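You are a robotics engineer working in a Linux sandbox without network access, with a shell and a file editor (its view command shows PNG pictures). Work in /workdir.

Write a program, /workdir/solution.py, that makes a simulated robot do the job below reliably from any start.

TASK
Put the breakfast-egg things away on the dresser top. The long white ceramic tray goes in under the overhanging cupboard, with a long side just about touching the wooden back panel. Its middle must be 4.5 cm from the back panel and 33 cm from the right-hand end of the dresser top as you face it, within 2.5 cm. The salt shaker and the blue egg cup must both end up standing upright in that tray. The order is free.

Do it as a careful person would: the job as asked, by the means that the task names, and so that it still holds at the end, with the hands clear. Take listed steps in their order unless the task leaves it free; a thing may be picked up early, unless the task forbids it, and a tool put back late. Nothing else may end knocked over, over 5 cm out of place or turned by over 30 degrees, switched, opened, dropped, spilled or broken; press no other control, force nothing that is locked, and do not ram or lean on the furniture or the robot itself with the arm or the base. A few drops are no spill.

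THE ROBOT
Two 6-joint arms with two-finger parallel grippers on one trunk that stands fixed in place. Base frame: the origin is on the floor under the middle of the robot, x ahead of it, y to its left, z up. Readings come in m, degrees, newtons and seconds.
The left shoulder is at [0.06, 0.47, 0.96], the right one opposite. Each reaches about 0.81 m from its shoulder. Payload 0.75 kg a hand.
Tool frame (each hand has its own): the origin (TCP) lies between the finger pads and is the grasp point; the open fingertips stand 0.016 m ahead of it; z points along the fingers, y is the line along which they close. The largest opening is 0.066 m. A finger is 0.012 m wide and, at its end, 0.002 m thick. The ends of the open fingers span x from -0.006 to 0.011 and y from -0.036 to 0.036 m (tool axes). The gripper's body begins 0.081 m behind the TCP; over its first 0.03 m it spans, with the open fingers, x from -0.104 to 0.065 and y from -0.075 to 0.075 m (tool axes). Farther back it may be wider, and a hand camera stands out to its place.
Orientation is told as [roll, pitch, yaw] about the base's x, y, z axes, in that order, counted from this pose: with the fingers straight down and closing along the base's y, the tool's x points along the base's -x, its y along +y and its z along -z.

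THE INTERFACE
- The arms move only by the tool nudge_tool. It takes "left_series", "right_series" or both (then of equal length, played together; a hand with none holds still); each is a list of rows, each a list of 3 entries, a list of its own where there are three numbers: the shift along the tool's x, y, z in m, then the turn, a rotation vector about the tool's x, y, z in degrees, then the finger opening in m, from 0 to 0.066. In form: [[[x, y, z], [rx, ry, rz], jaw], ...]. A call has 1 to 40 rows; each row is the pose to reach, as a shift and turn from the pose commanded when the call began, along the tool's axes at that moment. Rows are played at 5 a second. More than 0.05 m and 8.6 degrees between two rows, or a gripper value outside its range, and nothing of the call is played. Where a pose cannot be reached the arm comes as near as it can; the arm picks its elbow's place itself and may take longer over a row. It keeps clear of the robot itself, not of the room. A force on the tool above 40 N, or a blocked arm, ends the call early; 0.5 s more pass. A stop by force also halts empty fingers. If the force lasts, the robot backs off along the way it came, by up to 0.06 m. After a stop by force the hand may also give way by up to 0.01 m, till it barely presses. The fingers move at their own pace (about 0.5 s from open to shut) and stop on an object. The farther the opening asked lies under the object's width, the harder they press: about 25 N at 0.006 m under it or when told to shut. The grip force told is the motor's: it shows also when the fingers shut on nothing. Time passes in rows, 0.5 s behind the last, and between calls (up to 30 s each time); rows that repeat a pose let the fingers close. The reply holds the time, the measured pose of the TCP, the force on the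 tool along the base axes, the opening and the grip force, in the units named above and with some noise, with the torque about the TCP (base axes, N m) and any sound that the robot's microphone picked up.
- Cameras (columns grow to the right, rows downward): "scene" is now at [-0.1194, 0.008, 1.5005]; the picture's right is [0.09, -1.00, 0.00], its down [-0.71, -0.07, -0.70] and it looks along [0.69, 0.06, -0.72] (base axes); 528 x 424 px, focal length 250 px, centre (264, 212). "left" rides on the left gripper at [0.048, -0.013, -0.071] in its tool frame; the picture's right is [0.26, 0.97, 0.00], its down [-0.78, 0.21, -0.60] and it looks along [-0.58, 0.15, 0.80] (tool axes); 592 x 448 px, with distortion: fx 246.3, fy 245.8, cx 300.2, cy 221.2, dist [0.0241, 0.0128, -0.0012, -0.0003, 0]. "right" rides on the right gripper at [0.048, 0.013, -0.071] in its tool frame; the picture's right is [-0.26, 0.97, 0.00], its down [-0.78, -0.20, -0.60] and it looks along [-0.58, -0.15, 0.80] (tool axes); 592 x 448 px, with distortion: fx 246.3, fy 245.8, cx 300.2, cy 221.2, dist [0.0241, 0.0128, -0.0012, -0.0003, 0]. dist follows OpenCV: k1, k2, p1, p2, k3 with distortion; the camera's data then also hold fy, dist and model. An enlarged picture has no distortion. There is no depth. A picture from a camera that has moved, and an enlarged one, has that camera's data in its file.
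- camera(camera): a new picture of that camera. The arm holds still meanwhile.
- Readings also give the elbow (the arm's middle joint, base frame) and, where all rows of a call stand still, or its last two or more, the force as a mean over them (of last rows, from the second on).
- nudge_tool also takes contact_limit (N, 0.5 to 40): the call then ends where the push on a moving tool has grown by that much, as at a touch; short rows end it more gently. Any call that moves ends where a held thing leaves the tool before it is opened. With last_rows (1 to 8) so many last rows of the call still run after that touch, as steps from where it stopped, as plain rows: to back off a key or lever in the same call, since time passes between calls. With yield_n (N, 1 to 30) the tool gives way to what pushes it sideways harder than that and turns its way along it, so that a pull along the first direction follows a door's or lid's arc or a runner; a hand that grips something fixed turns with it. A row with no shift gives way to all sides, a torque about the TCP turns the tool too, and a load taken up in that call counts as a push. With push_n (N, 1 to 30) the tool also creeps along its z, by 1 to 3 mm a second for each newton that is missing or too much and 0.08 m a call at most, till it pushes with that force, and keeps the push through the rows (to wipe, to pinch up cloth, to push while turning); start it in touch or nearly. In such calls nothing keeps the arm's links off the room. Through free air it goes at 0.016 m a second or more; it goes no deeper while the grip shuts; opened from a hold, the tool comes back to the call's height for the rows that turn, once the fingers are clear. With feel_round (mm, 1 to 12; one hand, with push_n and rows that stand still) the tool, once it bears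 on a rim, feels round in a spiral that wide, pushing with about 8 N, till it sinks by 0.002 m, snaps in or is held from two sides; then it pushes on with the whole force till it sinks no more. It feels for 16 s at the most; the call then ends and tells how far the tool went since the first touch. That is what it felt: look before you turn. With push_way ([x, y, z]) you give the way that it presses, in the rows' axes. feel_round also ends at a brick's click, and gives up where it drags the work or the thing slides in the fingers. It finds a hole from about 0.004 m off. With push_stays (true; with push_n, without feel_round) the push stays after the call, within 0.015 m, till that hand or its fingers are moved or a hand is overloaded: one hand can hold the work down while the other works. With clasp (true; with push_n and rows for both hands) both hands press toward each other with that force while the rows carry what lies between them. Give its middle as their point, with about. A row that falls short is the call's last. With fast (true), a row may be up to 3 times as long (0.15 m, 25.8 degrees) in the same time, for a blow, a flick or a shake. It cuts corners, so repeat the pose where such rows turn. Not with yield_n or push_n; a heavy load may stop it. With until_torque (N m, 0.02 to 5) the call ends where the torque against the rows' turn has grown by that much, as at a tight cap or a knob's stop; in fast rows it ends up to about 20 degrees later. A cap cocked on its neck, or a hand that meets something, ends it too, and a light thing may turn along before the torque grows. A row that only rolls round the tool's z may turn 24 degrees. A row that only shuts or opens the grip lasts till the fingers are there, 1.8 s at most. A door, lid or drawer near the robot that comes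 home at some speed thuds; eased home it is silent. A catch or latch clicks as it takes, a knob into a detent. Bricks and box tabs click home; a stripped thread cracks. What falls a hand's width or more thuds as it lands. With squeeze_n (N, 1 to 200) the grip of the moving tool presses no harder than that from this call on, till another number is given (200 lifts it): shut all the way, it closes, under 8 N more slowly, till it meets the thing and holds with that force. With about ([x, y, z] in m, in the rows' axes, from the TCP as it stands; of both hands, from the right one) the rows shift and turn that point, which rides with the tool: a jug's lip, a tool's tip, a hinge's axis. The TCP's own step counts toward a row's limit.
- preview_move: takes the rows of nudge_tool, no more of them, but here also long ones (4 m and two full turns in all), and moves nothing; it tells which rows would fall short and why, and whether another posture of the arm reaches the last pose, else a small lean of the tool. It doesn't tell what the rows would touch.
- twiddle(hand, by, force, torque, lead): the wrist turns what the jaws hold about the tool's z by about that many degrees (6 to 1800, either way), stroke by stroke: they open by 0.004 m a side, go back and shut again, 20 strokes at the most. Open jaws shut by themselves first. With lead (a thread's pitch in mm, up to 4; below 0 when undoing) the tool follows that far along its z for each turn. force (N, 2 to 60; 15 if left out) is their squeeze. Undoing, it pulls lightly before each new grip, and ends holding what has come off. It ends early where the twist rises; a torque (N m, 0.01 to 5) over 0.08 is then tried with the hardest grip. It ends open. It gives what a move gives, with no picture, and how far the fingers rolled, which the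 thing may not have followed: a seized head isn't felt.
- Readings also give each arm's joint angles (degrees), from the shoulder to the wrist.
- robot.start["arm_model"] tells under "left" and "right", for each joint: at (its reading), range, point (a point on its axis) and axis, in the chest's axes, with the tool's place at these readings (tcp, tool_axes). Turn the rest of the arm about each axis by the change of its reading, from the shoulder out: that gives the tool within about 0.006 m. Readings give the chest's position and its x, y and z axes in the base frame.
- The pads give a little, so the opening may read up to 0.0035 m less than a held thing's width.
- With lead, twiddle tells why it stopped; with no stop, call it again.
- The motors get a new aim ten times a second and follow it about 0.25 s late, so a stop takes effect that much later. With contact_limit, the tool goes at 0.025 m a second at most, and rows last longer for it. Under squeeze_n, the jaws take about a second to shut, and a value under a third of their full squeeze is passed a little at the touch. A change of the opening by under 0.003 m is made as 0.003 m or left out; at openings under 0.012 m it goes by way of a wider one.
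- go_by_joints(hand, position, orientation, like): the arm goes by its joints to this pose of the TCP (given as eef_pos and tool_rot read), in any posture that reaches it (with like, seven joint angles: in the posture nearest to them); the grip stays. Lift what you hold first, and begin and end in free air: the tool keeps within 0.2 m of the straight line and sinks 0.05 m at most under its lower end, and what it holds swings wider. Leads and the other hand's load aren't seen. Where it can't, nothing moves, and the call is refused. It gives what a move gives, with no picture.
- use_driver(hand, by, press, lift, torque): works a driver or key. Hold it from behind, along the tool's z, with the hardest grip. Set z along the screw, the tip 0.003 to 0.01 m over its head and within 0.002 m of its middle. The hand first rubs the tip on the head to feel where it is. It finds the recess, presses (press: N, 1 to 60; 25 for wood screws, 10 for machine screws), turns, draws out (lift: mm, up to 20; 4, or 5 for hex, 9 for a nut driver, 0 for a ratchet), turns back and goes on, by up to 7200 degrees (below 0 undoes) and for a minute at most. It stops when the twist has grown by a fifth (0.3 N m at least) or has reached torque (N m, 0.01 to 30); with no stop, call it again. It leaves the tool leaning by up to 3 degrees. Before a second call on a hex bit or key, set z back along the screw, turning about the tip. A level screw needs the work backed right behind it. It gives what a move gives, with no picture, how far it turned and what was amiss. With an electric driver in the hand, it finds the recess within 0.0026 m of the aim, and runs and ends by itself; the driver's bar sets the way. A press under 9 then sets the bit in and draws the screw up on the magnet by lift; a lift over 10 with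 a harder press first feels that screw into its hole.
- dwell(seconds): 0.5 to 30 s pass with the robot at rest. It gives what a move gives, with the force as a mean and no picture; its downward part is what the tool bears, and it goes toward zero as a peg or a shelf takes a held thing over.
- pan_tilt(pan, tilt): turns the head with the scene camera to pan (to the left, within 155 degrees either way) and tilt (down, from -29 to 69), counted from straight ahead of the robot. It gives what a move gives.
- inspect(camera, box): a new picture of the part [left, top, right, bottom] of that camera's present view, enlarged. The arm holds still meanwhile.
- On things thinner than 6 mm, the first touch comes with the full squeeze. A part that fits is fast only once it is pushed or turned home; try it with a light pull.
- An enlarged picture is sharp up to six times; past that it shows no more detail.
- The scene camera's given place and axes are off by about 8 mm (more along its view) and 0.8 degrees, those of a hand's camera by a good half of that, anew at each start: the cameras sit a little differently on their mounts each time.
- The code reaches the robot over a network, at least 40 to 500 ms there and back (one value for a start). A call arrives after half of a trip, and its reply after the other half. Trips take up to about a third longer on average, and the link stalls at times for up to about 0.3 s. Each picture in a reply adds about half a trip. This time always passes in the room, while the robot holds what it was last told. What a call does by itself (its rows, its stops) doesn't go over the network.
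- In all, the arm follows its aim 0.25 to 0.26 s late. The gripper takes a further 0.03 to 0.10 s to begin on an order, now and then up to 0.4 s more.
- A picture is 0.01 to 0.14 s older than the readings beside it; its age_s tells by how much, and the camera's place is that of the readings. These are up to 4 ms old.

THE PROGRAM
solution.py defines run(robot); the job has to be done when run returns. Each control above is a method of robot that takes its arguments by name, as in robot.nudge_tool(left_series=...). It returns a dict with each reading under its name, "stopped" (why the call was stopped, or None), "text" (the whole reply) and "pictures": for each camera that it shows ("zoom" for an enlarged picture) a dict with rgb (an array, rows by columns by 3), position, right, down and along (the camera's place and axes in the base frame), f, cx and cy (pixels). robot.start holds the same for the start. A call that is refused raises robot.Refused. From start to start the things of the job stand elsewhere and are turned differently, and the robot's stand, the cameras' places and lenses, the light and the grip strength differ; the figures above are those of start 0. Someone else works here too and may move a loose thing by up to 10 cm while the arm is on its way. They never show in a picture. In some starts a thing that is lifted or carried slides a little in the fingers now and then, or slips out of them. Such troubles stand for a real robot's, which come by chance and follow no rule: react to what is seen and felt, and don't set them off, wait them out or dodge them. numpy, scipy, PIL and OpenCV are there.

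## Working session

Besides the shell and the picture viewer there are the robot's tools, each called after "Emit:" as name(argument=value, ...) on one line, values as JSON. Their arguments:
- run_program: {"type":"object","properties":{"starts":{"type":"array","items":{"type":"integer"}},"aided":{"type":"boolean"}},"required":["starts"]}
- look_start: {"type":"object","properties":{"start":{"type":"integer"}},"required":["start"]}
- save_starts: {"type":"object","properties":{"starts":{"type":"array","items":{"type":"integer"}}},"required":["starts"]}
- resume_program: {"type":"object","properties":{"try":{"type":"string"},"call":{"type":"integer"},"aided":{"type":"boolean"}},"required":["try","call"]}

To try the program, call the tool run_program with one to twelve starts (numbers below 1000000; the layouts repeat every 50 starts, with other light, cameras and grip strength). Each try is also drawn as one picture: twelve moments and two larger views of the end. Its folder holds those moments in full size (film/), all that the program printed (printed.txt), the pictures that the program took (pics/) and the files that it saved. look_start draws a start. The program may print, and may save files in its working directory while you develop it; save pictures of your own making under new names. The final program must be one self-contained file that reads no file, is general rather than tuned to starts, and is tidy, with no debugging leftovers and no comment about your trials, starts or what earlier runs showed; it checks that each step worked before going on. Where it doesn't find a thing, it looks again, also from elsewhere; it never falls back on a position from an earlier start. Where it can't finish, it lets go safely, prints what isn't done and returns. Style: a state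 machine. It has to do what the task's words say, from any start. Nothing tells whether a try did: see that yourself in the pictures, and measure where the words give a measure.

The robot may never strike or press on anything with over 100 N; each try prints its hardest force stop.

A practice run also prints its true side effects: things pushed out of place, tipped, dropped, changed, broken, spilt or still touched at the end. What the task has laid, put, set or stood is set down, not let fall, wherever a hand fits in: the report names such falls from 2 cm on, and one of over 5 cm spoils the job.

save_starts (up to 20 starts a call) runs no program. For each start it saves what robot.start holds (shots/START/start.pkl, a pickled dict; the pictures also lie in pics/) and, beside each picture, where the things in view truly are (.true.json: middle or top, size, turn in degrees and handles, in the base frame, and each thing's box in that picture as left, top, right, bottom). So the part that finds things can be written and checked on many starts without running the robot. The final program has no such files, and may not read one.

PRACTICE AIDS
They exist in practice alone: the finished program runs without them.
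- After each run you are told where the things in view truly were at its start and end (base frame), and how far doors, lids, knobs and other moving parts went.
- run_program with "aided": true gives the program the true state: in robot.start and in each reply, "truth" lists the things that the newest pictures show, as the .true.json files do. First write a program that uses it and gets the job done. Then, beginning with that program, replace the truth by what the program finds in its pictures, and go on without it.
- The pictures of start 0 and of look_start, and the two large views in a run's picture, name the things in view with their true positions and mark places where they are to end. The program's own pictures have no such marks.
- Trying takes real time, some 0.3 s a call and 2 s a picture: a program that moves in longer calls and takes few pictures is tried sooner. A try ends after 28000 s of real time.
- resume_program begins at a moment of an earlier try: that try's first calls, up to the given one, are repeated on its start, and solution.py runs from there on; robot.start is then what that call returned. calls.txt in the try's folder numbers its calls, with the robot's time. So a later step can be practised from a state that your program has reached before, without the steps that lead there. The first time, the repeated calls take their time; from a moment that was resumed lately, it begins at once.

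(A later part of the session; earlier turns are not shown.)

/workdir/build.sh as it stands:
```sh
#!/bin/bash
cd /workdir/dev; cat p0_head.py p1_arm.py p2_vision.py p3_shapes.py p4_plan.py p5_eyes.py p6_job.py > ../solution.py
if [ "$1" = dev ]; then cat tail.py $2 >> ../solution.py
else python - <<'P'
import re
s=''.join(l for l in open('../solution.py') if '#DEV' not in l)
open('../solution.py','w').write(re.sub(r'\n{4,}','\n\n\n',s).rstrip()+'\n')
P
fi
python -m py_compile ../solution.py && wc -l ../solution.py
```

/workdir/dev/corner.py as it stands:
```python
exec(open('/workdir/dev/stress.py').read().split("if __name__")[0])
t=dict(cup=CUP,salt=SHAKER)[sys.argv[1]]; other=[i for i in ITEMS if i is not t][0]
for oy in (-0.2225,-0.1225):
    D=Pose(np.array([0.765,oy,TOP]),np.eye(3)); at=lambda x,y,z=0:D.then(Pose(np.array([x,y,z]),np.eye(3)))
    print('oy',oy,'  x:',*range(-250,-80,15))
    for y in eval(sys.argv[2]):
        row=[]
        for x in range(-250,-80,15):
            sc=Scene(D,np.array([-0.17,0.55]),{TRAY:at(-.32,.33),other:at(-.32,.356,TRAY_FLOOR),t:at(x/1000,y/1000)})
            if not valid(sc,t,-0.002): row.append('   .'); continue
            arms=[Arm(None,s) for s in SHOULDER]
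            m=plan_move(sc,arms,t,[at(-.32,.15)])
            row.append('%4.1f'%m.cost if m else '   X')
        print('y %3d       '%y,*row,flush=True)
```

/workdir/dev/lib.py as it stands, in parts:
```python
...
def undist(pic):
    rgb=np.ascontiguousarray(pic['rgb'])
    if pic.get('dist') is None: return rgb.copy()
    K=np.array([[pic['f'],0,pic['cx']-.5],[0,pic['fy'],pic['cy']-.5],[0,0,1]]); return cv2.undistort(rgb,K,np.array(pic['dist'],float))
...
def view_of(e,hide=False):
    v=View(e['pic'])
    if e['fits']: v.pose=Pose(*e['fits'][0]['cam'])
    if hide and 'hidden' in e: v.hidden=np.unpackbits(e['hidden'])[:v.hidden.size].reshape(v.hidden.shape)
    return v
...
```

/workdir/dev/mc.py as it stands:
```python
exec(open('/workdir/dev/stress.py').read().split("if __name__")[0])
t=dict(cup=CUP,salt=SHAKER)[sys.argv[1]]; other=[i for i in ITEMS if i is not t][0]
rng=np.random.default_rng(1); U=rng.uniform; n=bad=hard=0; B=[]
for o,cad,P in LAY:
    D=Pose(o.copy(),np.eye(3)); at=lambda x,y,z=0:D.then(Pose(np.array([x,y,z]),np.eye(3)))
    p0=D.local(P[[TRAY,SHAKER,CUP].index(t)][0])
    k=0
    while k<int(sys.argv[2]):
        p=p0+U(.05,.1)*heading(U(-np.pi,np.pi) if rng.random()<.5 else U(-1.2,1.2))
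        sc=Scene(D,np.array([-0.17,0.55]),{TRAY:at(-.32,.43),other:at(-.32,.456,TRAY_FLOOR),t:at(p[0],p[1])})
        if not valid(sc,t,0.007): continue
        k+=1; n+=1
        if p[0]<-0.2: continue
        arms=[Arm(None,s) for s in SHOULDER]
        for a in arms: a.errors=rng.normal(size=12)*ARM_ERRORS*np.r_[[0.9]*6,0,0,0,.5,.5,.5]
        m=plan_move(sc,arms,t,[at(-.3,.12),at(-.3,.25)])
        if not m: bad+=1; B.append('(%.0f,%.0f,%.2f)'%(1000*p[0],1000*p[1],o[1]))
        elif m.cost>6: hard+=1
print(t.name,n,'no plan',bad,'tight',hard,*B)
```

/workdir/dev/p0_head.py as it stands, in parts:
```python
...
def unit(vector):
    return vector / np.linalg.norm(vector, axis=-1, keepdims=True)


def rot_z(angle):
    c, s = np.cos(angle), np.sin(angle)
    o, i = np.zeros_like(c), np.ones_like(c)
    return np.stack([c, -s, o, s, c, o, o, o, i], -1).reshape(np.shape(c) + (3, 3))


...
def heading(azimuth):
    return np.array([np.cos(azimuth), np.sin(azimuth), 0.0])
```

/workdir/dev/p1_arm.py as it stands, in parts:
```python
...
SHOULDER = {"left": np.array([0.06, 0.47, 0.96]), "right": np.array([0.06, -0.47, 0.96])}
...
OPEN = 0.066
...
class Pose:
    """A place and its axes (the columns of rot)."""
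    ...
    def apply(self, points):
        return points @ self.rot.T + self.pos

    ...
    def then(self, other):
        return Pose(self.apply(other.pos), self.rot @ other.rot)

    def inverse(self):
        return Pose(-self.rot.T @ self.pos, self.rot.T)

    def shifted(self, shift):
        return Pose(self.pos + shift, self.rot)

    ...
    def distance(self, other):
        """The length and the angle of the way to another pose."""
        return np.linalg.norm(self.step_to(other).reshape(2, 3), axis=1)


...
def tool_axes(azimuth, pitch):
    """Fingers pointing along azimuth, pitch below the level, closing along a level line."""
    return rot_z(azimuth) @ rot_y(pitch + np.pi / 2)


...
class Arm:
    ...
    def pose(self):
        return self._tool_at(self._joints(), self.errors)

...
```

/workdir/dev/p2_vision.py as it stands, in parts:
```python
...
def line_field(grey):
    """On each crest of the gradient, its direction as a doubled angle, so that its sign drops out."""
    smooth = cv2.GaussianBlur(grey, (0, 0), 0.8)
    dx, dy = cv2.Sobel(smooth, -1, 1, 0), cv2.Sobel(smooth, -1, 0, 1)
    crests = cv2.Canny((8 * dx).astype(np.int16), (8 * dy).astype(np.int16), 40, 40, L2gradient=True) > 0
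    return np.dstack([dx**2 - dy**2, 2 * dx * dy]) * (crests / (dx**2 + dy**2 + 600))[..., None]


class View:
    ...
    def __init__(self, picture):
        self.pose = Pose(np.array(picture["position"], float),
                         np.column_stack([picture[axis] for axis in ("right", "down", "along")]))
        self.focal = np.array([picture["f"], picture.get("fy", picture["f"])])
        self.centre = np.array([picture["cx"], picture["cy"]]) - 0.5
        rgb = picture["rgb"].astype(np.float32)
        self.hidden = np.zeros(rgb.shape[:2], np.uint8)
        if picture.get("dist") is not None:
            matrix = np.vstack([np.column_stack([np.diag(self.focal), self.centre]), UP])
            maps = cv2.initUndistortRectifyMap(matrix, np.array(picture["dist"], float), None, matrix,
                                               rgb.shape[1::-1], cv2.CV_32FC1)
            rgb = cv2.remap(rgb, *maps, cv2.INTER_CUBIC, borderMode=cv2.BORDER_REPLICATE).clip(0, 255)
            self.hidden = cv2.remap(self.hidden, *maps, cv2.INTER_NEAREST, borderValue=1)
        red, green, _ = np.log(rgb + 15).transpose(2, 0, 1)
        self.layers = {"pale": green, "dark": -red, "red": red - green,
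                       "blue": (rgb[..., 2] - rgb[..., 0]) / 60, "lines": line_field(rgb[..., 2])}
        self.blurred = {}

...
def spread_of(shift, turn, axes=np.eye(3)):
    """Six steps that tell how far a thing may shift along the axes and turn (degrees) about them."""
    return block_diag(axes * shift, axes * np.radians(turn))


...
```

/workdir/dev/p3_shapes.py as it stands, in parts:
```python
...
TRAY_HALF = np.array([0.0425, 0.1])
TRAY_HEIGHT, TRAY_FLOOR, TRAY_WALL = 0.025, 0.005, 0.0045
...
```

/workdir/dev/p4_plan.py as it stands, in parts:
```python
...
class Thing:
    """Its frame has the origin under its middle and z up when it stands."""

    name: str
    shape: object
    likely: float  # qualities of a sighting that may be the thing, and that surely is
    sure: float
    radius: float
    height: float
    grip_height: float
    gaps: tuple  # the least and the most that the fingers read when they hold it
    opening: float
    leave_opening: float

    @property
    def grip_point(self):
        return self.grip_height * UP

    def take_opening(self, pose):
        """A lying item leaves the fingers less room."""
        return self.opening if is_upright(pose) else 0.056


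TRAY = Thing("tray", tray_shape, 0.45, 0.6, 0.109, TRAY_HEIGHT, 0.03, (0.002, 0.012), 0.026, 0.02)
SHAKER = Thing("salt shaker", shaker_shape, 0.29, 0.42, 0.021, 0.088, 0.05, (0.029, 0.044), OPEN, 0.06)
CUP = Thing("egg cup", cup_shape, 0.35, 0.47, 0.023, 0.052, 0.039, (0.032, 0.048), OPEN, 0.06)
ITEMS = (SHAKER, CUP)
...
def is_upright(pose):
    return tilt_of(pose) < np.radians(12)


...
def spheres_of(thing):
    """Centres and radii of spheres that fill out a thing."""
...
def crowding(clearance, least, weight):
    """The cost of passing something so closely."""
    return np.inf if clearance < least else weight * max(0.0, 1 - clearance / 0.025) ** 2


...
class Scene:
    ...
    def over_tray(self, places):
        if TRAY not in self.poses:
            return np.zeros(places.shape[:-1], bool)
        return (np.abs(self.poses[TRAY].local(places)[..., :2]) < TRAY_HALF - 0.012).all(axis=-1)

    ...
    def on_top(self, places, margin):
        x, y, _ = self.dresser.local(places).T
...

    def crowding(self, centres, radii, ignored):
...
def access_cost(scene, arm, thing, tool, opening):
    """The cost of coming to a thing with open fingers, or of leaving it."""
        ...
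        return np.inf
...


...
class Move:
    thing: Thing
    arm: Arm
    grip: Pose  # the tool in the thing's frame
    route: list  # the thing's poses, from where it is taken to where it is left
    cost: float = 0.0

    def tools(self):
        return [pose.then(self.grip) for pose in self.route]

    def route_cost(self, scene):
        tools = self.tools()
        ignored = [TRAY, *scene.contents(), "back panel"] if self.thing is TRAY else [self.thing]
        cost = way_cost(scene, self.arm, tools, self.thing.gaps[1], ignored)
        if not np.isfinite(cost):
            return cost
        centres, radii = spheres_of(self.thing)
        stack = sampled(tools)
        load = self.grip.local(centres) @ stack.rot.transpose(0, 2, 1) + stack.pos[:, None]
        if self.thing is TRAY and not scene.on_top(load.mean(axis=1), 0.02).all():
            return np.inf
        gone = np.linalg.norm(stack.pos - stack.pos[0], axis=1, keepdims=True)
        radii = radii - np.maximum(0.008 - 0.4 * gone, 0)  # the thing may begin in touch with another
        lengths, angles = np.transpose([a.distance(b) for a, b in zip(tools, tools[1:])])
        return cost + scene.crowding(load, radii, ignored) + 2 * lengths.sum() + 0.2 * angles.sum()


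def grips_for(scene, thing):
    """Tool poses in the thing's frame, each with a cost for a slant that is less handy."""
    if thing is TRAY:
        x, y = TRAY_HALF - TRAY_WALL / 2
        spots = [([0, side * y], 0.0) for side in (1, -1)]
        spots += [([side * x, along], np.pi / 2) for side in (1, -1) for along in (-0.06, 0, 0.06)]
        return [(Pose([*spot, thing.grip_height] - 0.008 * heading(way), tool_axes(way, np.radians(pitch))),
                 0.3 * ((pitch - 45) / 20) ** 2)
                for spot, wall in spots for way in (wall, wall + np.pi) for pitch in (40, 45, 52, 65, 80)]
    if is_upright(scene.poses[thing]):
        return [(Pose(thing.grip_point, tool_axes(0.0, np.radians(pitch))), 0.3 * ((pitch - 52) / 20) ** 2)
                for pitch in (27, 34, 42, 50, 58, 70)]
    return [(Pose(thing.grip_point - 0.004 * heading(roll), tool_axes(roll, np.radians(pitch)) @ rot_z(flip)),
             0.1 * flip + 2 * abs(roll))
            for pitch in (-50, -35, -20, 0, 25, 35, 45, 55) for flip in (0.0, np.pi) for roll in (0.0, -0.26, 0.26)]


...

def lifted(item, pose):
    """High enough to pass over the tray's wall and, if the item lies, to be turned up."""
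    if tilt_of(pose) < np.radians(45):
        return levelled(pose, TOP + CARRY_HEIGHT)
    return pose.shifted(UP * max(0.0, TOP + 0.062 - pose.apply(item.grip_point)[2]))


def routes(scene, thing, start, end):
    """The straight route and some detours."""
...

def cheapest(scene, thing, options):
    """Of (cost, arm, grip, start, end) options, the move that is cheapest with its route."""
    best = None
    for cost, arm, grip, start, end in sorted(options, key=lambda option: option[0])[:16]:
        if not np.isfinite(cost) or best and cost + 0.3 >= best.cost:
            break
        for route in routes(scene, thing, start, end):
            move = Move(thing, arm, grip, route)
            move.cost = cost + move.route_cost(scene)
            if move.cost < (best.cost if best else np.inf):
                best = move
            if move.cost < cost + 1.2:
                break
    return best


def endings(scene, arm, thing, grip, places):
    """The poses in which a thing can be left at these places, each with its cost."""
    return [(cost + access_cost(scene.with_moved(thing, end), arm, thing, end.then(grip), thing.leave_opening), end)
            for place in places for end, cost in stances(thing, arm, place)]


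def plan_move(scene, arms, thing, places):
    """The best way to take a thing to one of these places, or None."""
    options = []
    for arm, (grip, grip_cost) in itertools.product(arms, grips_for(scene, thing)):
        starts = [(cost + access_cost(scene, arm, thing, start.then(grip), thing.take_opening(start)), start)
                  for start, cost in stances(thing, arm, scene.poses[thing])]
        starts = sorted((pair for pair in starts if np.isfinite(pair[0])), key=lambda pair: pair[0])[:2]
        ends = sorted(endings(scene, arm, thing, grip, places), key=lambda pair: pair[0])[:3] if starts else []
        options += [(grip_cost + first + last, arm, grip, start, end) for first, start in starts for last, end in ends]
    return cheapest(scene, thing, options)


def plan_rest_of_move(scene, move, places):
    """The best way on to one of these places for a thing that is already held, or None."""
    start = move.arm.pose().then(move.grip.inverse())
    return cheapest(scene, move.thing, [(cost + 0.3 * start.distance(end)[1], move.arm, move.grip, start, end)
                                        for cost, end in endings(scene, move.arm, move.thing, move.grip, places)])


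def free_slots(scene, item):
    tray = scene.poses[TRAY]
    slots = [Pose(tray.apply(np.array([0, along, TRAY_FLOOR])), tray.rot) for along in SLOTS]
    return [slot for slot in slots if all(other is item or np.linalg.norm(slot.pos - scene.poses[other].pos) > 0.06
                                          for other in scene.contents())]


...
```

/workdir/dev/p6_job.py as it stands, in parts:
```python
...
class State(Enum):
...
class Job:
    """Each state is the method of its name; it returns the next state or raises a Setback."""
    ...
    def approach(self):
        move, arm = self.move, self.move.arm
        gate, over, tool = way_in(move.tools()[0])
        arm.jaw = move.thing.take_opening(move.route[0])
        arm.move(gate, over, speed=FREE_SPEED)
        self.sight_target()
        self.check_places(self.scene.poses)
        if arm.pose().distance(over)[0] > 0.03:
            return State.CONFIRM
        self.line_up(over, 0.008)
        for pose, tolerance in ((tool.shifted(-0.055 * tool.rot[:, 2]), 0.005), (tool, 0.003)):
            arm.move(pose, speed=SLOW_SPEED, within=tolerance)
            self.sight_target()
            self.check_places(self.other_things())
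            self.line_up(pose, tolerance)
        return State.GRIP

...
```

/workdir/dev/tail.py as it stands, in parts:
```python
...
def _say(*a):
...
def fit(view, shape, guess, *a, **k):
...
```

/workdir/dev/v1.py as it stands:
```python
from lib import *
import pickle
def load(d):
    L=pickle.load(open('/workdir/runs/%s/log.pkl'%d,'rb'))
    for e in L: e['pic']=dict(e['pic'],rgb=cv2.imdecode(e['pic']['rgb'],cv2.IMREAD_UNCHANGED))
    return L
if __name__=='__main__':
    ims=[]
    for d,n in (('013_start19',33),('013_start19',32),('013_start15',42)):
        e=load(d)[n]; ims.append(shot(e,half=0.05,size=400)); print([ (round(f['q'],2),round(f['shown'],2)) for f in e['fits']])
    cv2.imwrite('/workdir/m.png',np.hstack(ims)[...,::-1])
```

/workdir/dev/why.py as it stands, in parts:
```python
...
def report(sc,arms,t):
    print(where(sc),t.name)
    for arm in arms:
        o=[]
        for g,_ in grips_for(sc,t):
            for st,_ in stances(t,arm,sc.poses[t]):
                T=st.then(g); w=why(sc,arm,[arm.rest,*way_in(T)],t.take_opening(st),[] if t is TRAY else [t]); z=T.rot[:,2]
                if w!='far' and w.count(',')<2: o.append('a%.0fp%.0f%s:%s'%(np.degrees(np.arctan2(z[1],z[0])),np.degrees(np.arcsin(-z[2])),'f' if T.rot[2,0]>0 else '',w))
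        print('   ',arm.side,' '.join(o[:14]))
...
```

```bash
cd /workdir/dev; mkdir -p ../old4; cp p*.py tail.py ../old4/; python - <<'E'
def sub(f,a,b):
    s=open(f).read(); assert s.count(a)==1,(f,a,s.count(a)); open(f,'w').write(s.replace(a,b))
f='p4_plan.py'
sub(f,"""    opening: float
    leave_opening: float
""","""    leave_opening: float
""")
sub(f,'''
    def take_opening(self, pose):
        """A lying item leaves the fingers less room."""
        return self.opening if is_upright(pose) else 0.056
''','')
sub(f,"(0.002, 0.012), 0.026, 0.02)","(0.002, 0.012), 0.02)")
sub(f,"(0.029, 0.044), OPEN, 0.06)","(0.029, 0.044), 0.06)")
sub(f,"(0.032, 0.048), OPEN, 0.06)","(0.032, 0.048), 0.06)")
sub(f,"""    grip: Pose  # the tool in the thing's frame
    route: list  # the thing's poses, from where it is taken to where it is left
    cost: float = 0.0
""","""    grip: Pose  # the tool in the thing's frame
    opening: float  # of the fingers as they come to the thing
    route: list  # the thing's poses, from where it is taken to where it is left
    cost: float
""")
s=open(f).read(); a=s.index('def grips_for'); b=s.index('def lifted')
s=s[:a]+'''def is_cramped(scene, item):
    centres, radii = spheres_of(item)
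    return np.isinf(scene.crowding(scene.poses[item].apply(centres), radii + 0.06, [item, TRAY]))


def grips_for(scene, thing):
    """Tool poses in the thing's frame, each with the fingers' opening and a cost for being less handy."""
    if thing is TRAY:
        x, y = TRAY_HALF - TRAY_WALL / 2
        spots = [([0, side * y], 0.0) for side in (1, -1)]
        spots += [([side * x, along], np.pi / 2) for side in (1, -1) for along in (-0.06, 0, 0.06)]
        return [(Pose([*spot, thing.grip_height] - 0.008 * heading(way), tool_axes(way, np.radians(pitch))),
                 0.026, 0.3 * ((pitch - 45) / 20) ** 2)
                for spot, wall in spots for way in (wall, wall + np.pi) for pitch in (40, 45, 52, 65, 80)]
    if not is_upright(scene.poses[thing]):
        return [(Pose(thing.grip_point - 0.004 * heading(roll), tool_axes(roll, np.radians(pitch)) @ rot_z(flip)),
                 0.056, 0.1 * flip + 2 * abs(roll))
                for pitch in (-50, -35, -20, 0, 25, 35, 45, 55) for flip in (0.0, np.pi) for roll in (0.0, -0.26, 0.26)]
    grips = [(Pose(thing.grip_point, tool_axes(0.0, np.radians(pitch))), OPEN, 0.3 * ((pitch - 52) / 20) ** 2)
             for pitch in (27, 34, 42, 50, 58, 70)]
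    if is_cramped(scene, thing):  # it may have to be taken with the very tips of fingers that open less
        grips += [(Pose(thing.grip_point + [-0.007, 0, 0.005], tool_axes(0.0, np.radians(pitch))),
                   2 * thing.radius + 0.007, 2 + 0.3 * ((pitch - 40) / 20) ** 2) for pitch in (21, 27, 34, 45)]
    return grips


def stances(thing, arm, pose, step=15):
    """A standing item is round, so it can be faced from any side: its poses for this arm."""
    if thing is TRAY or not is_upright(pose):
        return [(pose, 0.0)]
    x, y, _ = pose.pos - SHOULDER[arm.side]
    turns = np.radians(range(-60, 61, step))
    return [(Pose(pose.pos, rot_z(np.arctan2(y, x) + turn)), 0.3 * turn**2) for turn in turns]


'''+s[b:]
a=s.index('def cheapest'); b=s.index('def endings')
s=s[:a]+'''def cheapest(scene, options):
    """Of moves that have only their first and last pose yet, the one that is cheapest with its route."""
    best = None
    for option in sorted(options, key=lambda option: option.cost)[:16]:
        if not np.isfinite(option.cost) or best and option.cost + 0.3 >= best.cost:
            break
        for route in routes(scene, option.thing, *option.route):
            move = replace(option, route=route)
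            move.cost += move.route_cost(scene)
            if move.cost < (best.cost if best else np.inf):
                best = move
            if move.cost < option.cost + 1.2:
                break
    return best


'''+s[b:]
a=s.index('def plan_move'); b=s.index('def free_slots')
s=s[:a]+'''def plan_move(scene, arms, thing, places):
    """The best way to take a thing to one of these places, or None."""
    options, step = [], 5 if is_cramped(scene, thing) else 15
    for arm, (grip, opening, grip_cost) in itertools.product(arms, grips_for(scene, thing)):
        starts = [(cost + access_cost(scene, arm, thing, start.then(grip), opening), start)
                  for start, cost in stances(thing, arm, scene.poses[thing], step)]
        starts = sorted((pair for pair in starts if np.isfinite(pair[0])), key=lambda pair: pair[0])[:2]
        ends = sorted(endings(scene, arm, thing, grip, places), key=lambda pair: pair[0])[:3] if starts else []
        options += [Move(thing, arm, grip, opening, [start, end], grip_cost + first + last)
                    for first, start in starts for last, end in ends]
    return cheapest(scene, options)


def plan_rest_of_move(scene, move, places):
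    """The best way on to one of these places for a thing that is already held, or None."""
    start = move.arm.pose().then(move.grip.inverse())
    return cheapest(scene, [replace(move, route=[start, end], cost=cost + 0.3 * start.distance(end)[1])
                            for cost, end in endings(scene, move.arm, move.thing, move.grip, places)])


'''+s[b:]
open(f,'w').write(s)
sub('p6_job.py',"move.thing.take_opening(move.route[0])","move.opening")
sub('why.py',"for g,_ in grips_for(sc,t):","for g,op,_ in grips_for(sc,t):")
sub('why.py',"t.take_opening(st)","op")
E
export OMP_NUM_THREADS=1; cp /tmp/c1 /tmp/c1old; (python corner.py cup '[50,60,68,72,76,80,85,90,100,110,125]' > /tmp/c2 &) ; time python mc.py cup 40; cat /tmp/c2
```

```text
egg cup 800 no plan 5 tight 31 (-125,86,-0.17) (-138,77,-0.17) (-97,96,-0.17) (-113,77,-0.17) (-112,81,-0.17)
oy -0.2225   x: -250 -235 -220 -205 -190 -175 -160 -145 -130 -115 -100 -85
y  50         0.4  0.4  0.6  2.0    .    .    .    .    .    .    .    .
y  60         0.4  0.4  0.6  1.4    .    .    .    .    .    .    .    .
y  68         0.4  0.4  0.5  1.0  3.3  9.9    X    X    X    X    X    X
y  72         0.4  0.4  0.5  0.9  2.9  8.8    X    X    X    X    X    X
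y  76         0.4  0.4  0.5  0.9  2.6  7.3  9.3 11.0 14.6    X    X    X
y  80         0.4  0.4  0.5  0.9  2.3  5.9  7.1  8.6 10.3    X    X    X
y  85         0.4  0.4  0.5  0.8  1.9  4.2  5.3  6.6  8.5 12.5 12.9    X
y  90         0.4  0.4  0.5  0.7  1.4  3.1  4.2  5.4  7.0  8.4  9.5    X
y 100         0.4  0.4  0.4  0.6  0.9  1.5  2.6  3.8  4.9  5.4  7.2 13.3
y 110         0.3  0.4  0.4  0.5  0.7  1.0  1.5  2.4  2.9  3.9  6.0 10.2
y 125         0.3  0.4  0.4  0.4  0.6  0.8  0.9  1.1  1.5  3.0  5.1  7.3
oy -0.1225   x: -250 -235 -220 -205 -190 -175 -160 -145 -130 -115 -100 -85
y  50         0.4  0.4  0.7  2.4    .    .    .    .    .    .    .    .
y  60         0.4  0.4  0.7  2.2    .    .    .    .    .    .    .    .
y  68         0.4  0.4  0.6  1.7  4.3  8.4 14.4    X    X    X    X    X
y  72         0.4  0.4  0.6  1.4  3.4  7.1 11.5 15.1    X    X    X    X
y  76         0.4  0.4  0.6  1.3  2.7  6.0  9.2 11.2 13.6    X    X    X
y  80         0.4  0.4  0.6  1.2  2.2  5.0  7.5  8.9 10.9    X    X    X
y  85         0.4  0.4  0.6  1.0  1.7  3.8  5.5  6.9  8.5 12.1    X    X
y  90         0.4  0.4  0.5  0.9  1.3  3.0  4.2  5.3  7.0  9.8    X    X
y 100         0.3  0.4  0.5  0.9  1.0  1.7  2.5  4.0  5.1  7.5 11.4    X
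y 110         0.3  0.4  0.5  0.6  0.9  1.2  1.7  2.7  4.3  6.0  8.9    X
y 125         0.3  0.3  0.4  0.6  0.7  0.9  1.3  1.8  2.9  4.6  6.6  9.8
real	4m24.047s
user	4m21.801s
sys	0m0.067s
```

```bash
cd /workdir; ./build.sh dev; awk '{print substr($0,1,90)}' runs/021_start60/calls.txt | sed -n '84,104p'
```

```text
1657 ../solution.py
84 173.9 s inspect
85 174.6 s inspect
86 175.1 s inspect
87 175.9 s inspect
88 183.8 s go_by_joints
89 185.3 s nudge_tool
90 185.7 s camera
91 187.0 s go_by_joints
92 188.4 s nudge_tool
93 188.8 s camera
94 190.5 s pan_tilt
95 190.8 s camera
96 191.3 s inspect
97 192.3 s inspect
98 193.2 s inspect
99 193.8 s inspect
100 194.5 s inspect
101 195.1 s inspect
102 195.9 s inspect
103 203.1 s inspect
104 203.7 s inspect
```

Emit:
resume_program(try="021_start60", call=84, aided=true)

```text
start 60: the program ran to its end; ended at 324 s after 93 calls; force stops 0; side effects: none; picture: runs/022_start60/film.png
truly, at the start (base frame, m): boiled potato dish middle [0.444, 0.181, 0.902], turned 0.0 degrees; dresser top top [0.536, 0.4, 0.89], turned -90.0 degrees; salt shaker middle [0.399, -0.155, 0.934], turned 25.0 degrees; egg cup middle [0.539, -0.143, 0.916], turned -27.0 degrees; right dresser drawer middle [0.476, 0.1, 0.774], slid to 0.0 (shut 0.0, open 0.272); wine glass middle [0.601, 0.242, 1.334], turned -104.0 degrees; wine glass middle [0.601, 0.133, 1.334], turned -103.0 degrees; tea caddy lid middle [0.647, 0.371, 0.995], turned to -0.0 degrees (shut 0.0, open 100.0); wine glass middle [0.602, -0.068, 1.334], turned -81.0 degrees; wine glass middle [0.598, 0.34, 1.334], turned -95.0 degrees; wine glass middle [0.598, 0.032, 1.334], turned -77.0 degrees; tea caddy middle [0.65, 0.371, 0.94], turned -90.0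 degrees
truly, at the end (base frame, m): boiled potato dish middle [0.722, 0.106, 0.902], turned 1.0 degrees; dresser top top [0.536, 0.4, 0.89], turned -90.0 degrees; salt shaker middle [0.724, 0.13, 0.939], turned 67.0 degrees; egg cup middle [0.723, 0.052, 0.921], turned 32.0 degrees; pasta caddy lid middle [0.647, 0.521, 1.015], turned to -0.0 degrees (shut 0.0, open 100.0); green coffee cup middle [0.591, 0.56, 1.292], turned -91.0 degrees; pasta caddy middle [0.65, 0.521, 0.95], turned -90.0 degrees; tea caddy lid middle [0.647, 0.371, 0.995], turned to -0.0 degrees (shut 0.0, open 100.0); left dresser drawer middle [0.476, 0.7, 0.774], slid to 0.0 (shut 0.0, open 0.272); sugar caddy lid middle [0.647, 0.671, 0.995], turned to -0.0 degrees (shut 0.0, open 100.0); tea caddy middle [0.65, 0.371, 0.94], turned -90.0 degrees; sugar caddy middle [0.65, 0.671, 0.94], turned -90.0 degrees; saucer middle [0.634, 0.699, 1.274], turned -93.0 degrees; saucer middle [0.634, 0.699, 1.281], turned -93.0 degrees; green coffee cup middle [0.669, 0.562, 1.292], turned -94.0 degrees; wine glass middle [0.598, 0.34, 1.334], turned -95.0 degrees
truly, parts that move: right dresser drawer slides from 0 (shut) to 272 (open) mm: 0 at the start, 0 to 0 on the way, 0 at the end; tea caddy lid turns from 0 (shut) to 100 (open) degrees: -0 at the start, -0 to -0 on the way, -0 at the end; pasta caddy lid turns from 0 (shut) to 100 (open) degrees: -0 at the start, -0 to -0 on the way, -0 at the end; left dresser drawer slides from 0 (shut) to 272 (open) mm: 0 at the start, 0 to 0 on the way, 0 at the end; sugar caddy lid turns from 0 (shut) to 100 (open) degrees: -0 at the start, -0 to -0 on the way, -0 at the end
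The tray is in its place, with the salt shaker and the egg cup standing in it.
```

```bash
cd /workdir; python res.py 022; awk '/CHOOSE/{p=1} /RELEASE/{if(p)exit} p' runs/022_start60/dev.txt | grep -v moved_things | cut -c1-140; cd dev; python - <<'E'
from v1 import *
L=load('022_start60'); es=[e for e in L if e['cam']=='right' and e['tag'] in('approach','grip','carry')][:6]
ims=[cv2.resize(undist(e['pic']),None,fx=.7,fy=.7) for e in es]
ims=[(255*(i/255.)**.7).astype(np.uint8) for i in ims]
cv2.imwrite('/workdir/m.png',np.vstack([np.hstack(ims[:3]),np.hstack(ims[3:6])])[...,::-1])
E
```

```text
start60 egg/r21 tra/l40 | q t0.72 s0.00 c0.25 h0.18 cal0.57 chi2 F29 | tray(-46.0,328.9,0.9) sal(1,24) egg(1,-54) 320.6
 181.5 CHOOSE
 181.5   PLAN egg cup/r p21 az-23>28 n4 [425.6 126.3 895.0] c7.6 cpu17
 181.5 APPROACH
 209.3   move r [421.1 -59.0 1006.6] err [0.5 -0.6 -3.5] rot0.6 bend57 F [0.4, 3.8, 4.1]
 209.3   #10 align cup q0.53 s1.00 chi2.1 [-12.5 -6.9 2.7] rot2.3
 212.6   move r [421.1 -59.0 1006.6] err [0.4 0.1 -1.5] rot0.3 bend54 F [-9.3, -19.2, 0.8]
 212.6   #12 align cup q0.52 s1.00 chi0.1 [-0.0 -0.1 -0.2] rot0.1
 218.7   move r [547.5 -113.6 953.7] err [0.3 -0.2 -1.5] rot0.2 bend51 F [-12.8, -14.5, 2.4]
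 218.7   #13 align cup q0.41 s1.00 chi0.3 [1.3 1.5 -0.2] rot0.5
 223.4   move r [594.6 -134.0 934.0] err [0.2 0.1 -0.8] rot0.3 bend47 F [-11.9, -11.3, 2.2]
 223.4   #15 align cup q0.25 s0.96 chi0.9 [-0.2 0.6 0.2] rot0.3
 223.4 GRIP
 229.2   #18 in_hand q0.21 gap42.1 same
 229.2 CARRY
 232.1   move r [589.1 -125.7 970.0] err [-0.5 1.4 -3.5] rot0.6 bend44 F [0.9, 0.3, -8.8]
 232.1   #19 in_hand q0.32 gap42.1 same
 236.4   move r [546.7 -63.5 970.0] err [0.8 0.8 3.1] rot0.5 bend51 F [14.7, 22.5, -5.3]
 236.4   #21 in_hand q0.51 gap42.1 tcp in item [-7.3 -0.2 43.7] swing -0.2
 240.3   move r [504.2 -1.4 970.0] err [0.6 0.2 2.0] rot0.6 bend55 F [10.9, 19.1, -4.9]
 240.3   #23 in_hand q0.58 gap42.1 tcp in item [-7.3 0.0 43.7] swing 0.5
 244.1   move r [461.8 60.8 970.0] err [1.0 0.3 -3.2] rot0.4 bend54 F [-8.9, -19.7, 1.8]
 244.1   #25 in_hand q0.56 gap42.1 tcp in item [-7.4 0.2 43.7] swing 0.5
 248.6   move r [419.4 123.0 970.0] err [-1.0 -0.6 -1.5] rot0.1 bend50 F [-8.3, -19.7, 2.3]
 248.6   #28 in_hand q0.53 gap42.1 tcp in item [-7.5 -0.1 43.7] swing 0.5
 248.6   #28 align tray q0.81 s0.32 chi0.1 [-0.9 -0.4 -0.1] rot0.2
 252.0   move r [419.4 123.0 970.0] err [-0.1 -1.1 -0.7] rot0.3 bend50 F [-6.7, -18.4, 2.4]
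 252.0 SET_DOWN
 254.6   move r [419.4 123.0 933.0] err [0.2 0.5 5.1] rot0.7 bend51 F [-3.4, -10.4, 6.5]
 254.6   #31 in_hand q0.18 gap42.1 same
```

View /workdir/m.png

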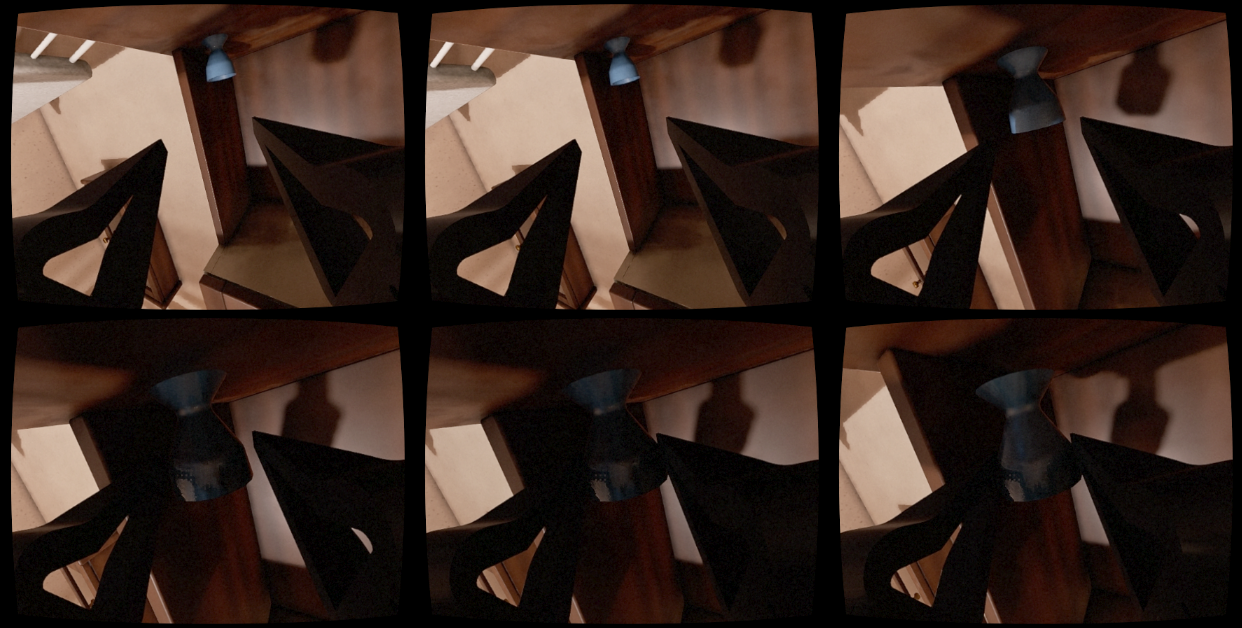

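```bash
cd /workdir/dev; cat > dark.py <<'E'
from v1 import *
import glob
def layers(e):
    rgb=undist(e['pic']).astype(np.float32); R,B=rgb[...,0],rgb[...,2]; S=cv2.GaussianBlur(R+B,(0,0),1.0)
    return [(B-R)/60,(B-R)/np.minimum(60,0.8*(R+B)+12),(B-R)/np.minimum(60,0.6*(R+B)+8),(B-R)/np.minimum(60,0.4*(R+B)+8)]
res={k:[] for k in('near','far','head','false_near','false_head')}; rng=np.random.default_rng(0)
for d in sorted(glob.glob('/workdir/runs/01[37]*')+glob.glob('/workdir/runs/02[12]*'))[int(sys.argv[1])::2]:
    L=load(d.split('/')[-1]); nh=0
    for e in L:
        F=[f for f in e['fits'] if f['shape']=='cup_shape' and 'search_by_hand' not in f['by'] and 'scan_top' not in f['by']]; G=[f for f in e['fits'] if f['shape']=='shaker_shape' and 'align' in f['by']]
        todo=[]
        if F and e['cam']!='scene' and e['tag']=='approach':
            f=max(F,key=lambda f:f['q']); P=Pose(*f['pose']); todo.append(('near' if np.linalg.norm(f['cam'][0]-P.pos)<0.125 else 'far',f,P,False))
        elif F and e['tag']=='survey' and nh<2:
            f=max(F,key=lambda f:f['q']); P=Pose(*f['pose']); nh+=1
            if f['q']>0.4: todo+=[('head',f,P,False),('false_head',f,P.shifted(0.06*heading(rng.uniform(0,6.28))),True)]
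        elif G and e['tag']=='approach':
            f=max(G,key=lambda f:f['q']); P=Pose(*f['pose'])
            if np.linalg.norm(f['cam'][0]-P.pos)<0.17: todo.append(('false_near',f,P.shifted(f['cam'][1][:,0]*0.045*rng.choice([-1,1])),True))
        for k,f,P,refit in todo:
            v=view_of(e,True); v.pose=Pose(*f['cam']); q=[]
            for l in layers(e):
                v.layers['blue']=l; v.blurred={}; s=fit(v,cup_shape,P,spread_of(0.005 if refit else 0.001,1.0)); q.append(s.quality if s.shown>.3 else np.nan)
            res[k].append(q)
pickle.dump(res,open('/tmp/dark%s.pkl'%sys.argv[1],'wb'))
E
export OMP_NUM_THREADS=1; python dark.py 0 & python dark.py 1; wait; python - <<'E'
import pickle,numpy as np
np.set_printoptions(precision=2,linewidth=150,suppress=True)
a,b=[pickle.load(open('/tmp/dark%d.pkl'%i,'rb')) for i in(0,1)]
for k in a:
    q=np.array(a[k]+b[k]); q=q[~np.isnan(q).any(1)]; print(k,len(q),'median',np.median(q,0))
    s=np.sort(q,0); print((s[-5:] if 'false' in k else s[:6]).T)
E
```

```text
near 26 median [0.5  0.52 0.53 0.54]
[[0.25 0.26 0.4  0.41 0.43 0.43]
 [0.27 0.28 0.44 0.45 0.45 0.46]
 [0.3  0.39 0.44 0.44 0.47 0.48]
 [0.32 0.32 0.44 0.45 0.46 0.47]]
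far 89 median [0.61 0.63 0.65 0.67]
[[0.07 0.11 0.12 0.19 0.21 0.24]
 [0.07 0.11 0.12 0.19 0.21 0.23]
 [0.07 0.09 0.13 0.18 0.2  0.21]
 [0.06 0.08 0.14 0.2  0.2  0.22]]
head 44 median [0.69 0.7  0.71 0.72]
[[0.49 0.53 0.54 0.54 0.55 0.56]
 [0.5  0.55 0.55 0.56 0.57 0.57]
 [0.53 0.56 0.56 0.57 0.57 0.57]
 [0.56 0.57 0.57 0.58 0.58 0.59]]
false_near 50 median [0.11 0.11 0.1  0.1 ]
[[0.15 0.16 0.19 0.21 0.23]
 [0.15 0.16 0.16 0.19 0.22]
 [0.15 0.15 0.16 0.2  0.23]
 [0.15 0.16 0.19 0.21 0.25]]
false_head 44 median [0.07 0.07 0.06 0.07]
[[0.2  0.2  0.22 0.23 0.24]
 [0.19 0.19 0.21 0.23 0.24]
 [0.16 0.19 0.2  0.2  0.21]
 [0.13 0.2  0.2  0.2  0.21]]
```

```bash
cd /workdir/dev; python - <<'E'
def sub(f,a,b):
    s=open(f).read(); assert s.count(a)==1,(f,a,s.count(a)); open(f,'w').write(s.replace(a,b))
sub('p2_vision.py','''        red, green, _ = np.log(rgb + 15).transpose(2, 0, 1)
        self.layers = {"pale": green, "dark": -red, "red": red - green,
                       "blue": (rgb[..., 2] - rgb[..., 0]) / 60, "lines": line_field(rgb[..., 2])}
''','''        red, green, blue = rgb.transpose(2, 0, 1)
        self.layers = {"pale": np.log(green + 15), "dark": -np.log(red + 15), "red": np.log((red + 15) / (green + 15)),
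                       "blue": (blue - red) / np.minimum(0.6 * (blue + red) + 8, 60), "lines": line_field(blue)}
''')
E
cat > patch5.py <<'E'
_ch0 = Job.choose
_st5 = {}
def _choose5(self):
    if not _st5:
        k = int(1e4 * self.link.robot.start['left_eef_pos'][1]); a, b = [(SHAKER, CUP), (CUP, SHAKER)][k % 3 == 0]
        _st5['a'] = a
        p = self.scene.poses[b].pos; ray = unit((p - self.eyes.whole.pose.pos) * [1, 1, 0])
        for d in (0.053, 0.06, 0.07):
            for s in (-1, 1):
                q = Pose(p + s * d * ray, np.eye(3))
                if self.scene.on_top(q.pos, 0.025) and not self.scene.over_tray(q.pos) and (m := plan_move(self.scene, self.arms, a, [q])):
                    self.move = m; self._state = 'choose'; _say('STAGE', a.name, s * d); return State.APPROACH
    elif len(_st5) == 1:
        _st5['b'] = 1; self.scene.poses.clear(); _say('FORGET'); return State.SURVEY
    return _ch0(self)
Job.choose = _choose5
E
cd ..; ./build.sh dev patch5.py
```

```text
1673 ../solution.py
```

Emit:
run_program(starts=[54,58,61,63,66], aided=true)

```text
start 54: the program ran to its end; ended at 387 s after 235 calls; force stops 0; side effects: none; picture: runs/023_start54/film.png
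truly, at the start (base frame, m): boiled potato dish middle [0.362, 0.025, 0.902], turned 0.0 degrees; dresser top top [0.536, 0.4, 0.89], turned -90.0 degrees; salt shaker middle [0.51, -0.035, 0.934], turned 90.0 degrees; egg cup middle [0.47, -0.116, 0.916], turned -11.0 degrees; right dresser drawer middle [0.476, 0.1, 0.774], slid to 0.0 (shut 0.0, open 0.272); wine glass middle [0.602, -0.068, 1.334], turned -81.0 degrees; wine glass middle [0.598, 0.032, 1.334], turned -77.0 degrees; wine glass middle [0.601, 0.133, 1.334], turned -103.0 degrees; wine glass middle [0.601, 0.242, 1.334], turned -104.0 degrees
truly, at the end (base frame, m): boiled potato dish middle [0.723, 0.109, 0.902], turned 0.0 degrees; dresser top top [0.536, 0.4, 0.89], turned -90.0 degrees; salt shaker middle [0.726, 0.052, 0.939], turned 61.0 degrees; egg cup middle [0.724, 0.135, 0.921], turned 16.0 degrees; pasta caddy lid middle [0.609, 0.58, 1.015], turned to -0.0 degrees (shut 0.0, open 100.0); tea caddy lid middle [0.609, 0.43, 0.995], turned to -0.0 degrees (shut 0.0, open 100.0); pasta caddy middle [0.612, 0.58, 0.95], turned -90.0 degrees; green coffee cup middle [0.591, 0.56, 1.292], turned -91.0 degrees; tea caddy middle [0.612, 0.43, 0.94], turned -90.0 degrees; left dresser drawer middle [0.476, 0.7, 0.774], slid to 0.0 (shut 0.0, open 0.272); sugar caddy lid middle [0.609, 0.73, 0.995], turned to -0.0 degrees (shut 0.0, open 100.0)
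truly, parts that move: right dresser drawer slides from 0 (shut) to 272 (open) mm: 0 at the start, 0 to 0 on the way, 0 at the end; pasta caddy lid turns from 0 (shut) to 100 (open) degrees: -0 at the start, -0 to -0 on the way, -0 at the end; tea caddy lid turns from 0 (shut) to 100 (open) degrees: -0 at the start, -0 to -0 on the way, -0 at the end; sugar caddy lid turns from 0 (shut) to 100 (open) degrees: -0 at the start, -0 to -0 on the way, -0 at the end; left dresser drawer slides from 0 (shut) to 272 (open) mm: 0 at the start, 0 to 0 on the way, 0 at the end
The egg cup is no longer where it was.
The tray is in its place, with the salt shaker and the egg cup standing in it.

start 58: the program ran to its end; ended at 241 s after 185 calls; force stops 0; side effects: none; picture: runs/023_start58/film.png
truly, at the start (base frame, m): boiled potato dish middle [0.586, 0.192, 0.902], turned 0.0 degrees; dresser top top [0.536, 0.45, 0.89], turned -90.0 degrees; salt shaker middle [0.397, -0.108, 0.934], turned 119.0 degrees; egg cup middle [0.55, -0.033, 0.916], turned 24.0 degrees; wine glass middle [0.601, 0.292, 1.334], turned -104.0 degrees; wine glass middle [0.601, 0.182, 1.334], turned -103.0 degrees; wine glass middle [0.598, 0.39, 1.334], turned -95.0 degrees; right dresser drawer middle [0.476, 0.15, 0.774], slid to 0.0 (shut 0.0, open 0.272); wine glass middle [0.598, 0.082, 1.334], turned -77.0 degrees; tea caddy lid middle [0.647, 0.519, 0.995], turned to -0.0 degrees (shut 0.0, open 100.0); wine glass middle [0.602, -0.018, 1.334], turned -81.0 degrees; tea caddy middle [0.65, 0.519, 0.94], turned -90.0 degrees
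truly, at the end (base frame, m): boiled potato dish middle [0.722, 0.154, 0.902], turned 0.0 degrees; dresser top top [0.536, 0.45, 0.89], turned -90.0 degrees; salt shaker middle [0.723, 0.098, 0.939], turned 123.0 degrees; egg cup middle [0.72, 0.181, 0.921], turned 114.0 degrees; tea caddy lid middle [0.647, 0.519, 0.995], turned to -0.0 degrees (shut 0.0, open 100.0); green coffee cup middle [0.592, 0.61, 1.292], turned -91.0 degrees; tea caddy middle [0.65, 0.519, 0.94], turned -90.0 degrees; pasta caddy lid middle [0.647, 0.669, 1.015], turned to -0.0 degrees (shut 0.0, open 100.0); wine glass middle [0.598, 0.39, 1.334], turned -95.0 degrees
truly, parts that move: right dresser drawer slides from 0 (shut) to 272 (open) mm: 0 at the start, 0 to 0 on the way, 0 at the end; tea caddy lid turns from 0 (shut) to 100 (open) degrees: -0 at the start, -0 to -0 on the way, -0 at the end; pasta caddy lid turns from 0 (shut) to 100 (open) degrees: -0 at the start, -0 to -0 on the way, -0 at the end; left dresser drawer slides from 0 (shut) to 272 (open) mm: 0 at the start, 0 to 0 on the way, 0 at the end
The tray is in its place, with the salt shaker and the egg cup standing in it.

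start 61: the program ran to its end; ended at 390 s after 296 calls; force stops 0; side effects: none; picture: runs/023_start61/film.png
truly, at the start (base frame, m): boiled potato dish middle [0.395, 0.189, 0.902], turned 0.0 degrees; dresser top top [0.536, 0.4, 0.89], turned -90.0 degrees; salt shaker middle [0.437, -0.012, 0.934], turned -60.0 degrees; egg cup middle [0.425, -0.131, 0.916], turned 61.0 degrees; tea caddy lid middle [0.592, 0.43, 0.995], turned to -0.0 degrees (shut 0.0, open 100.0); tea caddy middle [0.595, 0.43, 0.94], turned -90.0 degrees; right dresser drawer middle [0.476, 0.1, 0.774], slid to 0.0 (shut 0.0, open 0.272); pasta caddy lid middle [0.592, 0.58, 1.015], turned to -0.0 degrees (shut 0.0, open 100.0)
truly, at the end (base frame, m): boiled potato dish middle [0.722, 0.107, 0.902], turned 1.0 degrees; dresser top top [0.536, 0.4, 0.89], turned -90.0 degrees; salt shaker middle [0.724, 0.134, 0.939], turned -67.0 degrees; egg cup middle [0.722, 0.063, 0.921], turned 101.0 degrees; pasta caddy lid middle [0.592, 0.58, 1.015], turned to -0.0 degrees (shut 0.0, open 100.0); tea caddy lid middle [0.592, 0.43, 0.995], turned to -0.0 degrees (shut 0.0, open 100.0); pasta caddy middle [0.595, 0.58, 0.95], turned -90.0 degrees; tea caddy middle [0.595, 0.43, 0.94], turned -90.0 degrees; sugar caddy lid middle [0.593, 0.73, 0.995], turned to -0.0 degrees (shut 0.0, open 100.0); left dresser drawer middle [0.476, 0.7, 0.774], slid to 0.0 (shut 0.0, open 0.272); sugar caddy middle [0.595, 0.73, 0.94], turned -90.0 degrees
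truly, parts that move: tea caddy lid turns from 0 (shut) to 100 (open) degrees: -0 at the start, -0 to -0 on the way, -0 at the end; right dresser drawer slides from 0 (shut) to 272 (open) mm: 0 at the start, 0 to 0 on the way, 0 at the end; pasta caddy lid turns from 0 (shut) to 100 (open) degrees: -0 at the start, -0 to -0 on the way, -0 at the end; sugar caddy lid turns from 0 (shut) to 100 (open) degrees: -0 at the start, -0 to -0 on the way, -0 at the end; left dresser drawer slides from 0 (shut) to 272 (open) mm: 0 at the start, 0 to 0 on the way, 0 at the end
APPROACH: the hand does not see the egg cup where it was
The hand does not see the tray where it was.
SLIDE: the tray is not where the hand should have brought it
APPROACH: the tray is no longer where it was
The tray is in its place, with the salt shaker and the egg cup standing in it.

start 63: the program ran to its end; ended at 227 s after 169 calls; force stops 0; side effects: none; picture: runs/023_start63/film.png
truly, at the start (base frame, m): boiled potato dish middle [0.394, 0.165, 0.902], turned 0.0 degrees; dresser top top [0.536, 0.4, 0.89], turned -90.0 degrees; salt shaker middle [0.405, -0.148, 0.934], turned 25.0 degrees; egg cup middle [0.525, -0.062, 0.916], turned -3.0 degrees; wine glass middle [0.601, 0.242, 1.334], turned -104.0 degrees; wine glass middle [0.601, 0.133, 1.334], turned -103.0 degrees; wine glass middle [0.602, -0.068, 1.334], turned -81.0 degrees; wine glass middle [0.598, 0.34, 1.334], turned -95.0 degrees; wine glass middle [0.598, 0.032, 1.334], turned -77.0 degrees; right dresser drawer middle [0.476, 0.1, 0.774], slid to 0.0 (shut 0.0, open 0.272); tea caddy lid middle [0.647, 0.405, 0.995], turned to -0.0 degrees (shut 0.0, open 100.0)
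truly, at the end (base frame, m): boiled potato dish middle [0.723, 0.109, 0.902], turned 0.0 degrees; dresser top top [0.536, 0.4, 0.89], turned -90.0 degrees; salt shaker middle [0.728, 0.133, 0.939], turned -2.0 degrees; egg cup middle [0.725, 0.053, 0.921], turned 2.0 degrees; pasta caddy lid middle [0.647, 0.555, 1.015], turned to -0.0 degrees (shut 0.0, open 100.0); green coffee cup middle [0.591, 0.56, 1.292], turned -91.0 degrees; left dresser drawer middle [0.476, 0.7, 0.774], slid to 0.0 (shut 0.0, open 0.272); tea caddy lid middle [0.647, 0.405, 0.995], turned to -0.0 degrees (shut 0.0, open 100.0); pasta caddy middle [0.65, 0.555, 0.95], turned -90.0 degrees; tea caddy middle [0.65, 0.405, 0.94], turned -90.0 degrees; sugar caddy lid middle [0.647, 0.705, 0.995], turned to -0.0 degrees (shut 0.0, open 100.0)
truly, parts that move: right dresser drawer slides from 0 (shut) to 272 (open) mm: 0 at the start, 0 to 0 on the way, 0 at the end; tea caddy lid turns from 0 (shut) to 100 (open) degrees: -0 at the start, -0 to -0 on the way, -0 at the end; pasta caddy lid turns from 0 (shut) to 100 (open) degrees: -0 at the start, -0 to -0 on the way, -0 at the end; left dresser drawer slides from 0 (shut) to 272 (open) mm: 0 at the start, 0 to 0 on the way, 0 at the end; sugar caddy lid turns from 0 (shut) to 100 (open) degrees: -0 at the start, -0 to -0 on the way, -0 at the end
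The tray is in its place, with the salt shaker and the egg cup standing in it.

start 66: the program ran to its end; ended at 323 s after 188 calls; force stops 0; side effects: none; picture: runs/023_start66/film.png
truly, at the start (base frame, m): boiled potato dish middle [0.504, 0.127, 0.902], turned 0.0 degrees; dresser top top [0.536, 0.4, 0.89], turned -90.0 degrees; salt shaker middle [0.419, -0.029, 0.934], turned -26.0 degrees; egg cup middle [0.533, -0.146, 0.916], turned -156.0 degrees; flour caddy lid middle [0.648, 0.81, 1.045], turned to -0.0 degrees (shut 0.0, open 100.0); left dresser drawer middle [0.476, 0.7, 0.774], slid to 0.0 (shut 0.0, open 0.272); sugar caddy lid middle [0.647, 0.66, 0.995], turned to -0.0 degrees (shut 0.0, open 100.0); flour caddy middle [0.65, 0.81, 0.965], turned -90.0 degrees; sugar caddy middle [0.65, 0.66, 0.94], turned -90.0 degrees; wine glass middle [0.602, -0.068, 1.334], turned -81.0 degrees; right dresser drawer middle [0.476, 0.1, 0.774], slid to 0.0 (shut 0.0, open 0.272); wine glass middle [0.598, 0.032, 1.334], turned -77.0 degrees; pasta caddy lid middle [0.647, 0.51, 1.015], turned to -0.0 degrees (shut 0.0, open 100.0); pasta caddy middle [0.65, 0.51, 0.95], turned -90.0 degrees; wine glass middle [0.601, 0.133, 1.334], turned -103.0 degrees
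truly, at the end (base frame, m): boiled potato dish middle [0.722, 0.111, 0.902], turned 1.0 degrees; dresser top top [0.536, 0.4, 0.89], turned -90.0 degrees; salt shaker middle [0.724, 0.055, 0.939], turned 20.0 degrees; egg cup middle [0.722, 0.135, 0.921], turned -142.0 degrees; pasta caddy lid middle [0.647, 0.51, 1.015], turned to -0.0 degrees (shut 0.0, open 100.0); green coffee cup middle [0.591, 0.56, 1.292], turned -91.0 degrees; pasta caddy middle [0.65, 0.51, 0.95], turned -90.0 degrees; left dresser drawer middle [0.476, 0.7, 0.774], slid to 0.0 (shut 0.0, open 0.272); sugar caddy lid middle [0.647, 0.66, 0.995], turned to -0.0 degrees (shut 0.0, open 100.0); tea caddy lid middle [0.647, 0.36, 0.995], turned to -0.0 degrees (shut 0.0, open 100.0); sugar caddy middle [0.65, 0.66, 0.94], turned -90.0 degrees; tea caddy middle [0.65, 0.36, 0.94], turned -90.0 degrees
truly, parts that move: flour caddy lid turns from 0 (shut) to 100 (open) degrees: -0 at the start, -0 to -0 on the way, -0 at the end; left dresser drawer slides from 0 (shut) to 272 (open) mm: 0 at the start, 0 to 0 on the way, 0 at the end; sugar caddy lid turns from 0 (shut) to 100 (open) degrees: -0 at the start, -0 to -0 on the way, -0 at the end; right dresser drawer slides from 0 (shut) to 272 (open) mm: 0 at the start, 0 to 0 on the way, 0 at the end; pasta caddy lid turns from 0 (shut) to 100 (open) degrees: -0 at the start, -0 to -0 on the way, -0 at the end; tea caddy lid turns from 0 (shut) to 100 (open) degrees: -0 at the start, -0 to -0 on the way, -0 at the end
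The tray is in its place, with the salt shaker and the egg cup standing in it.
```

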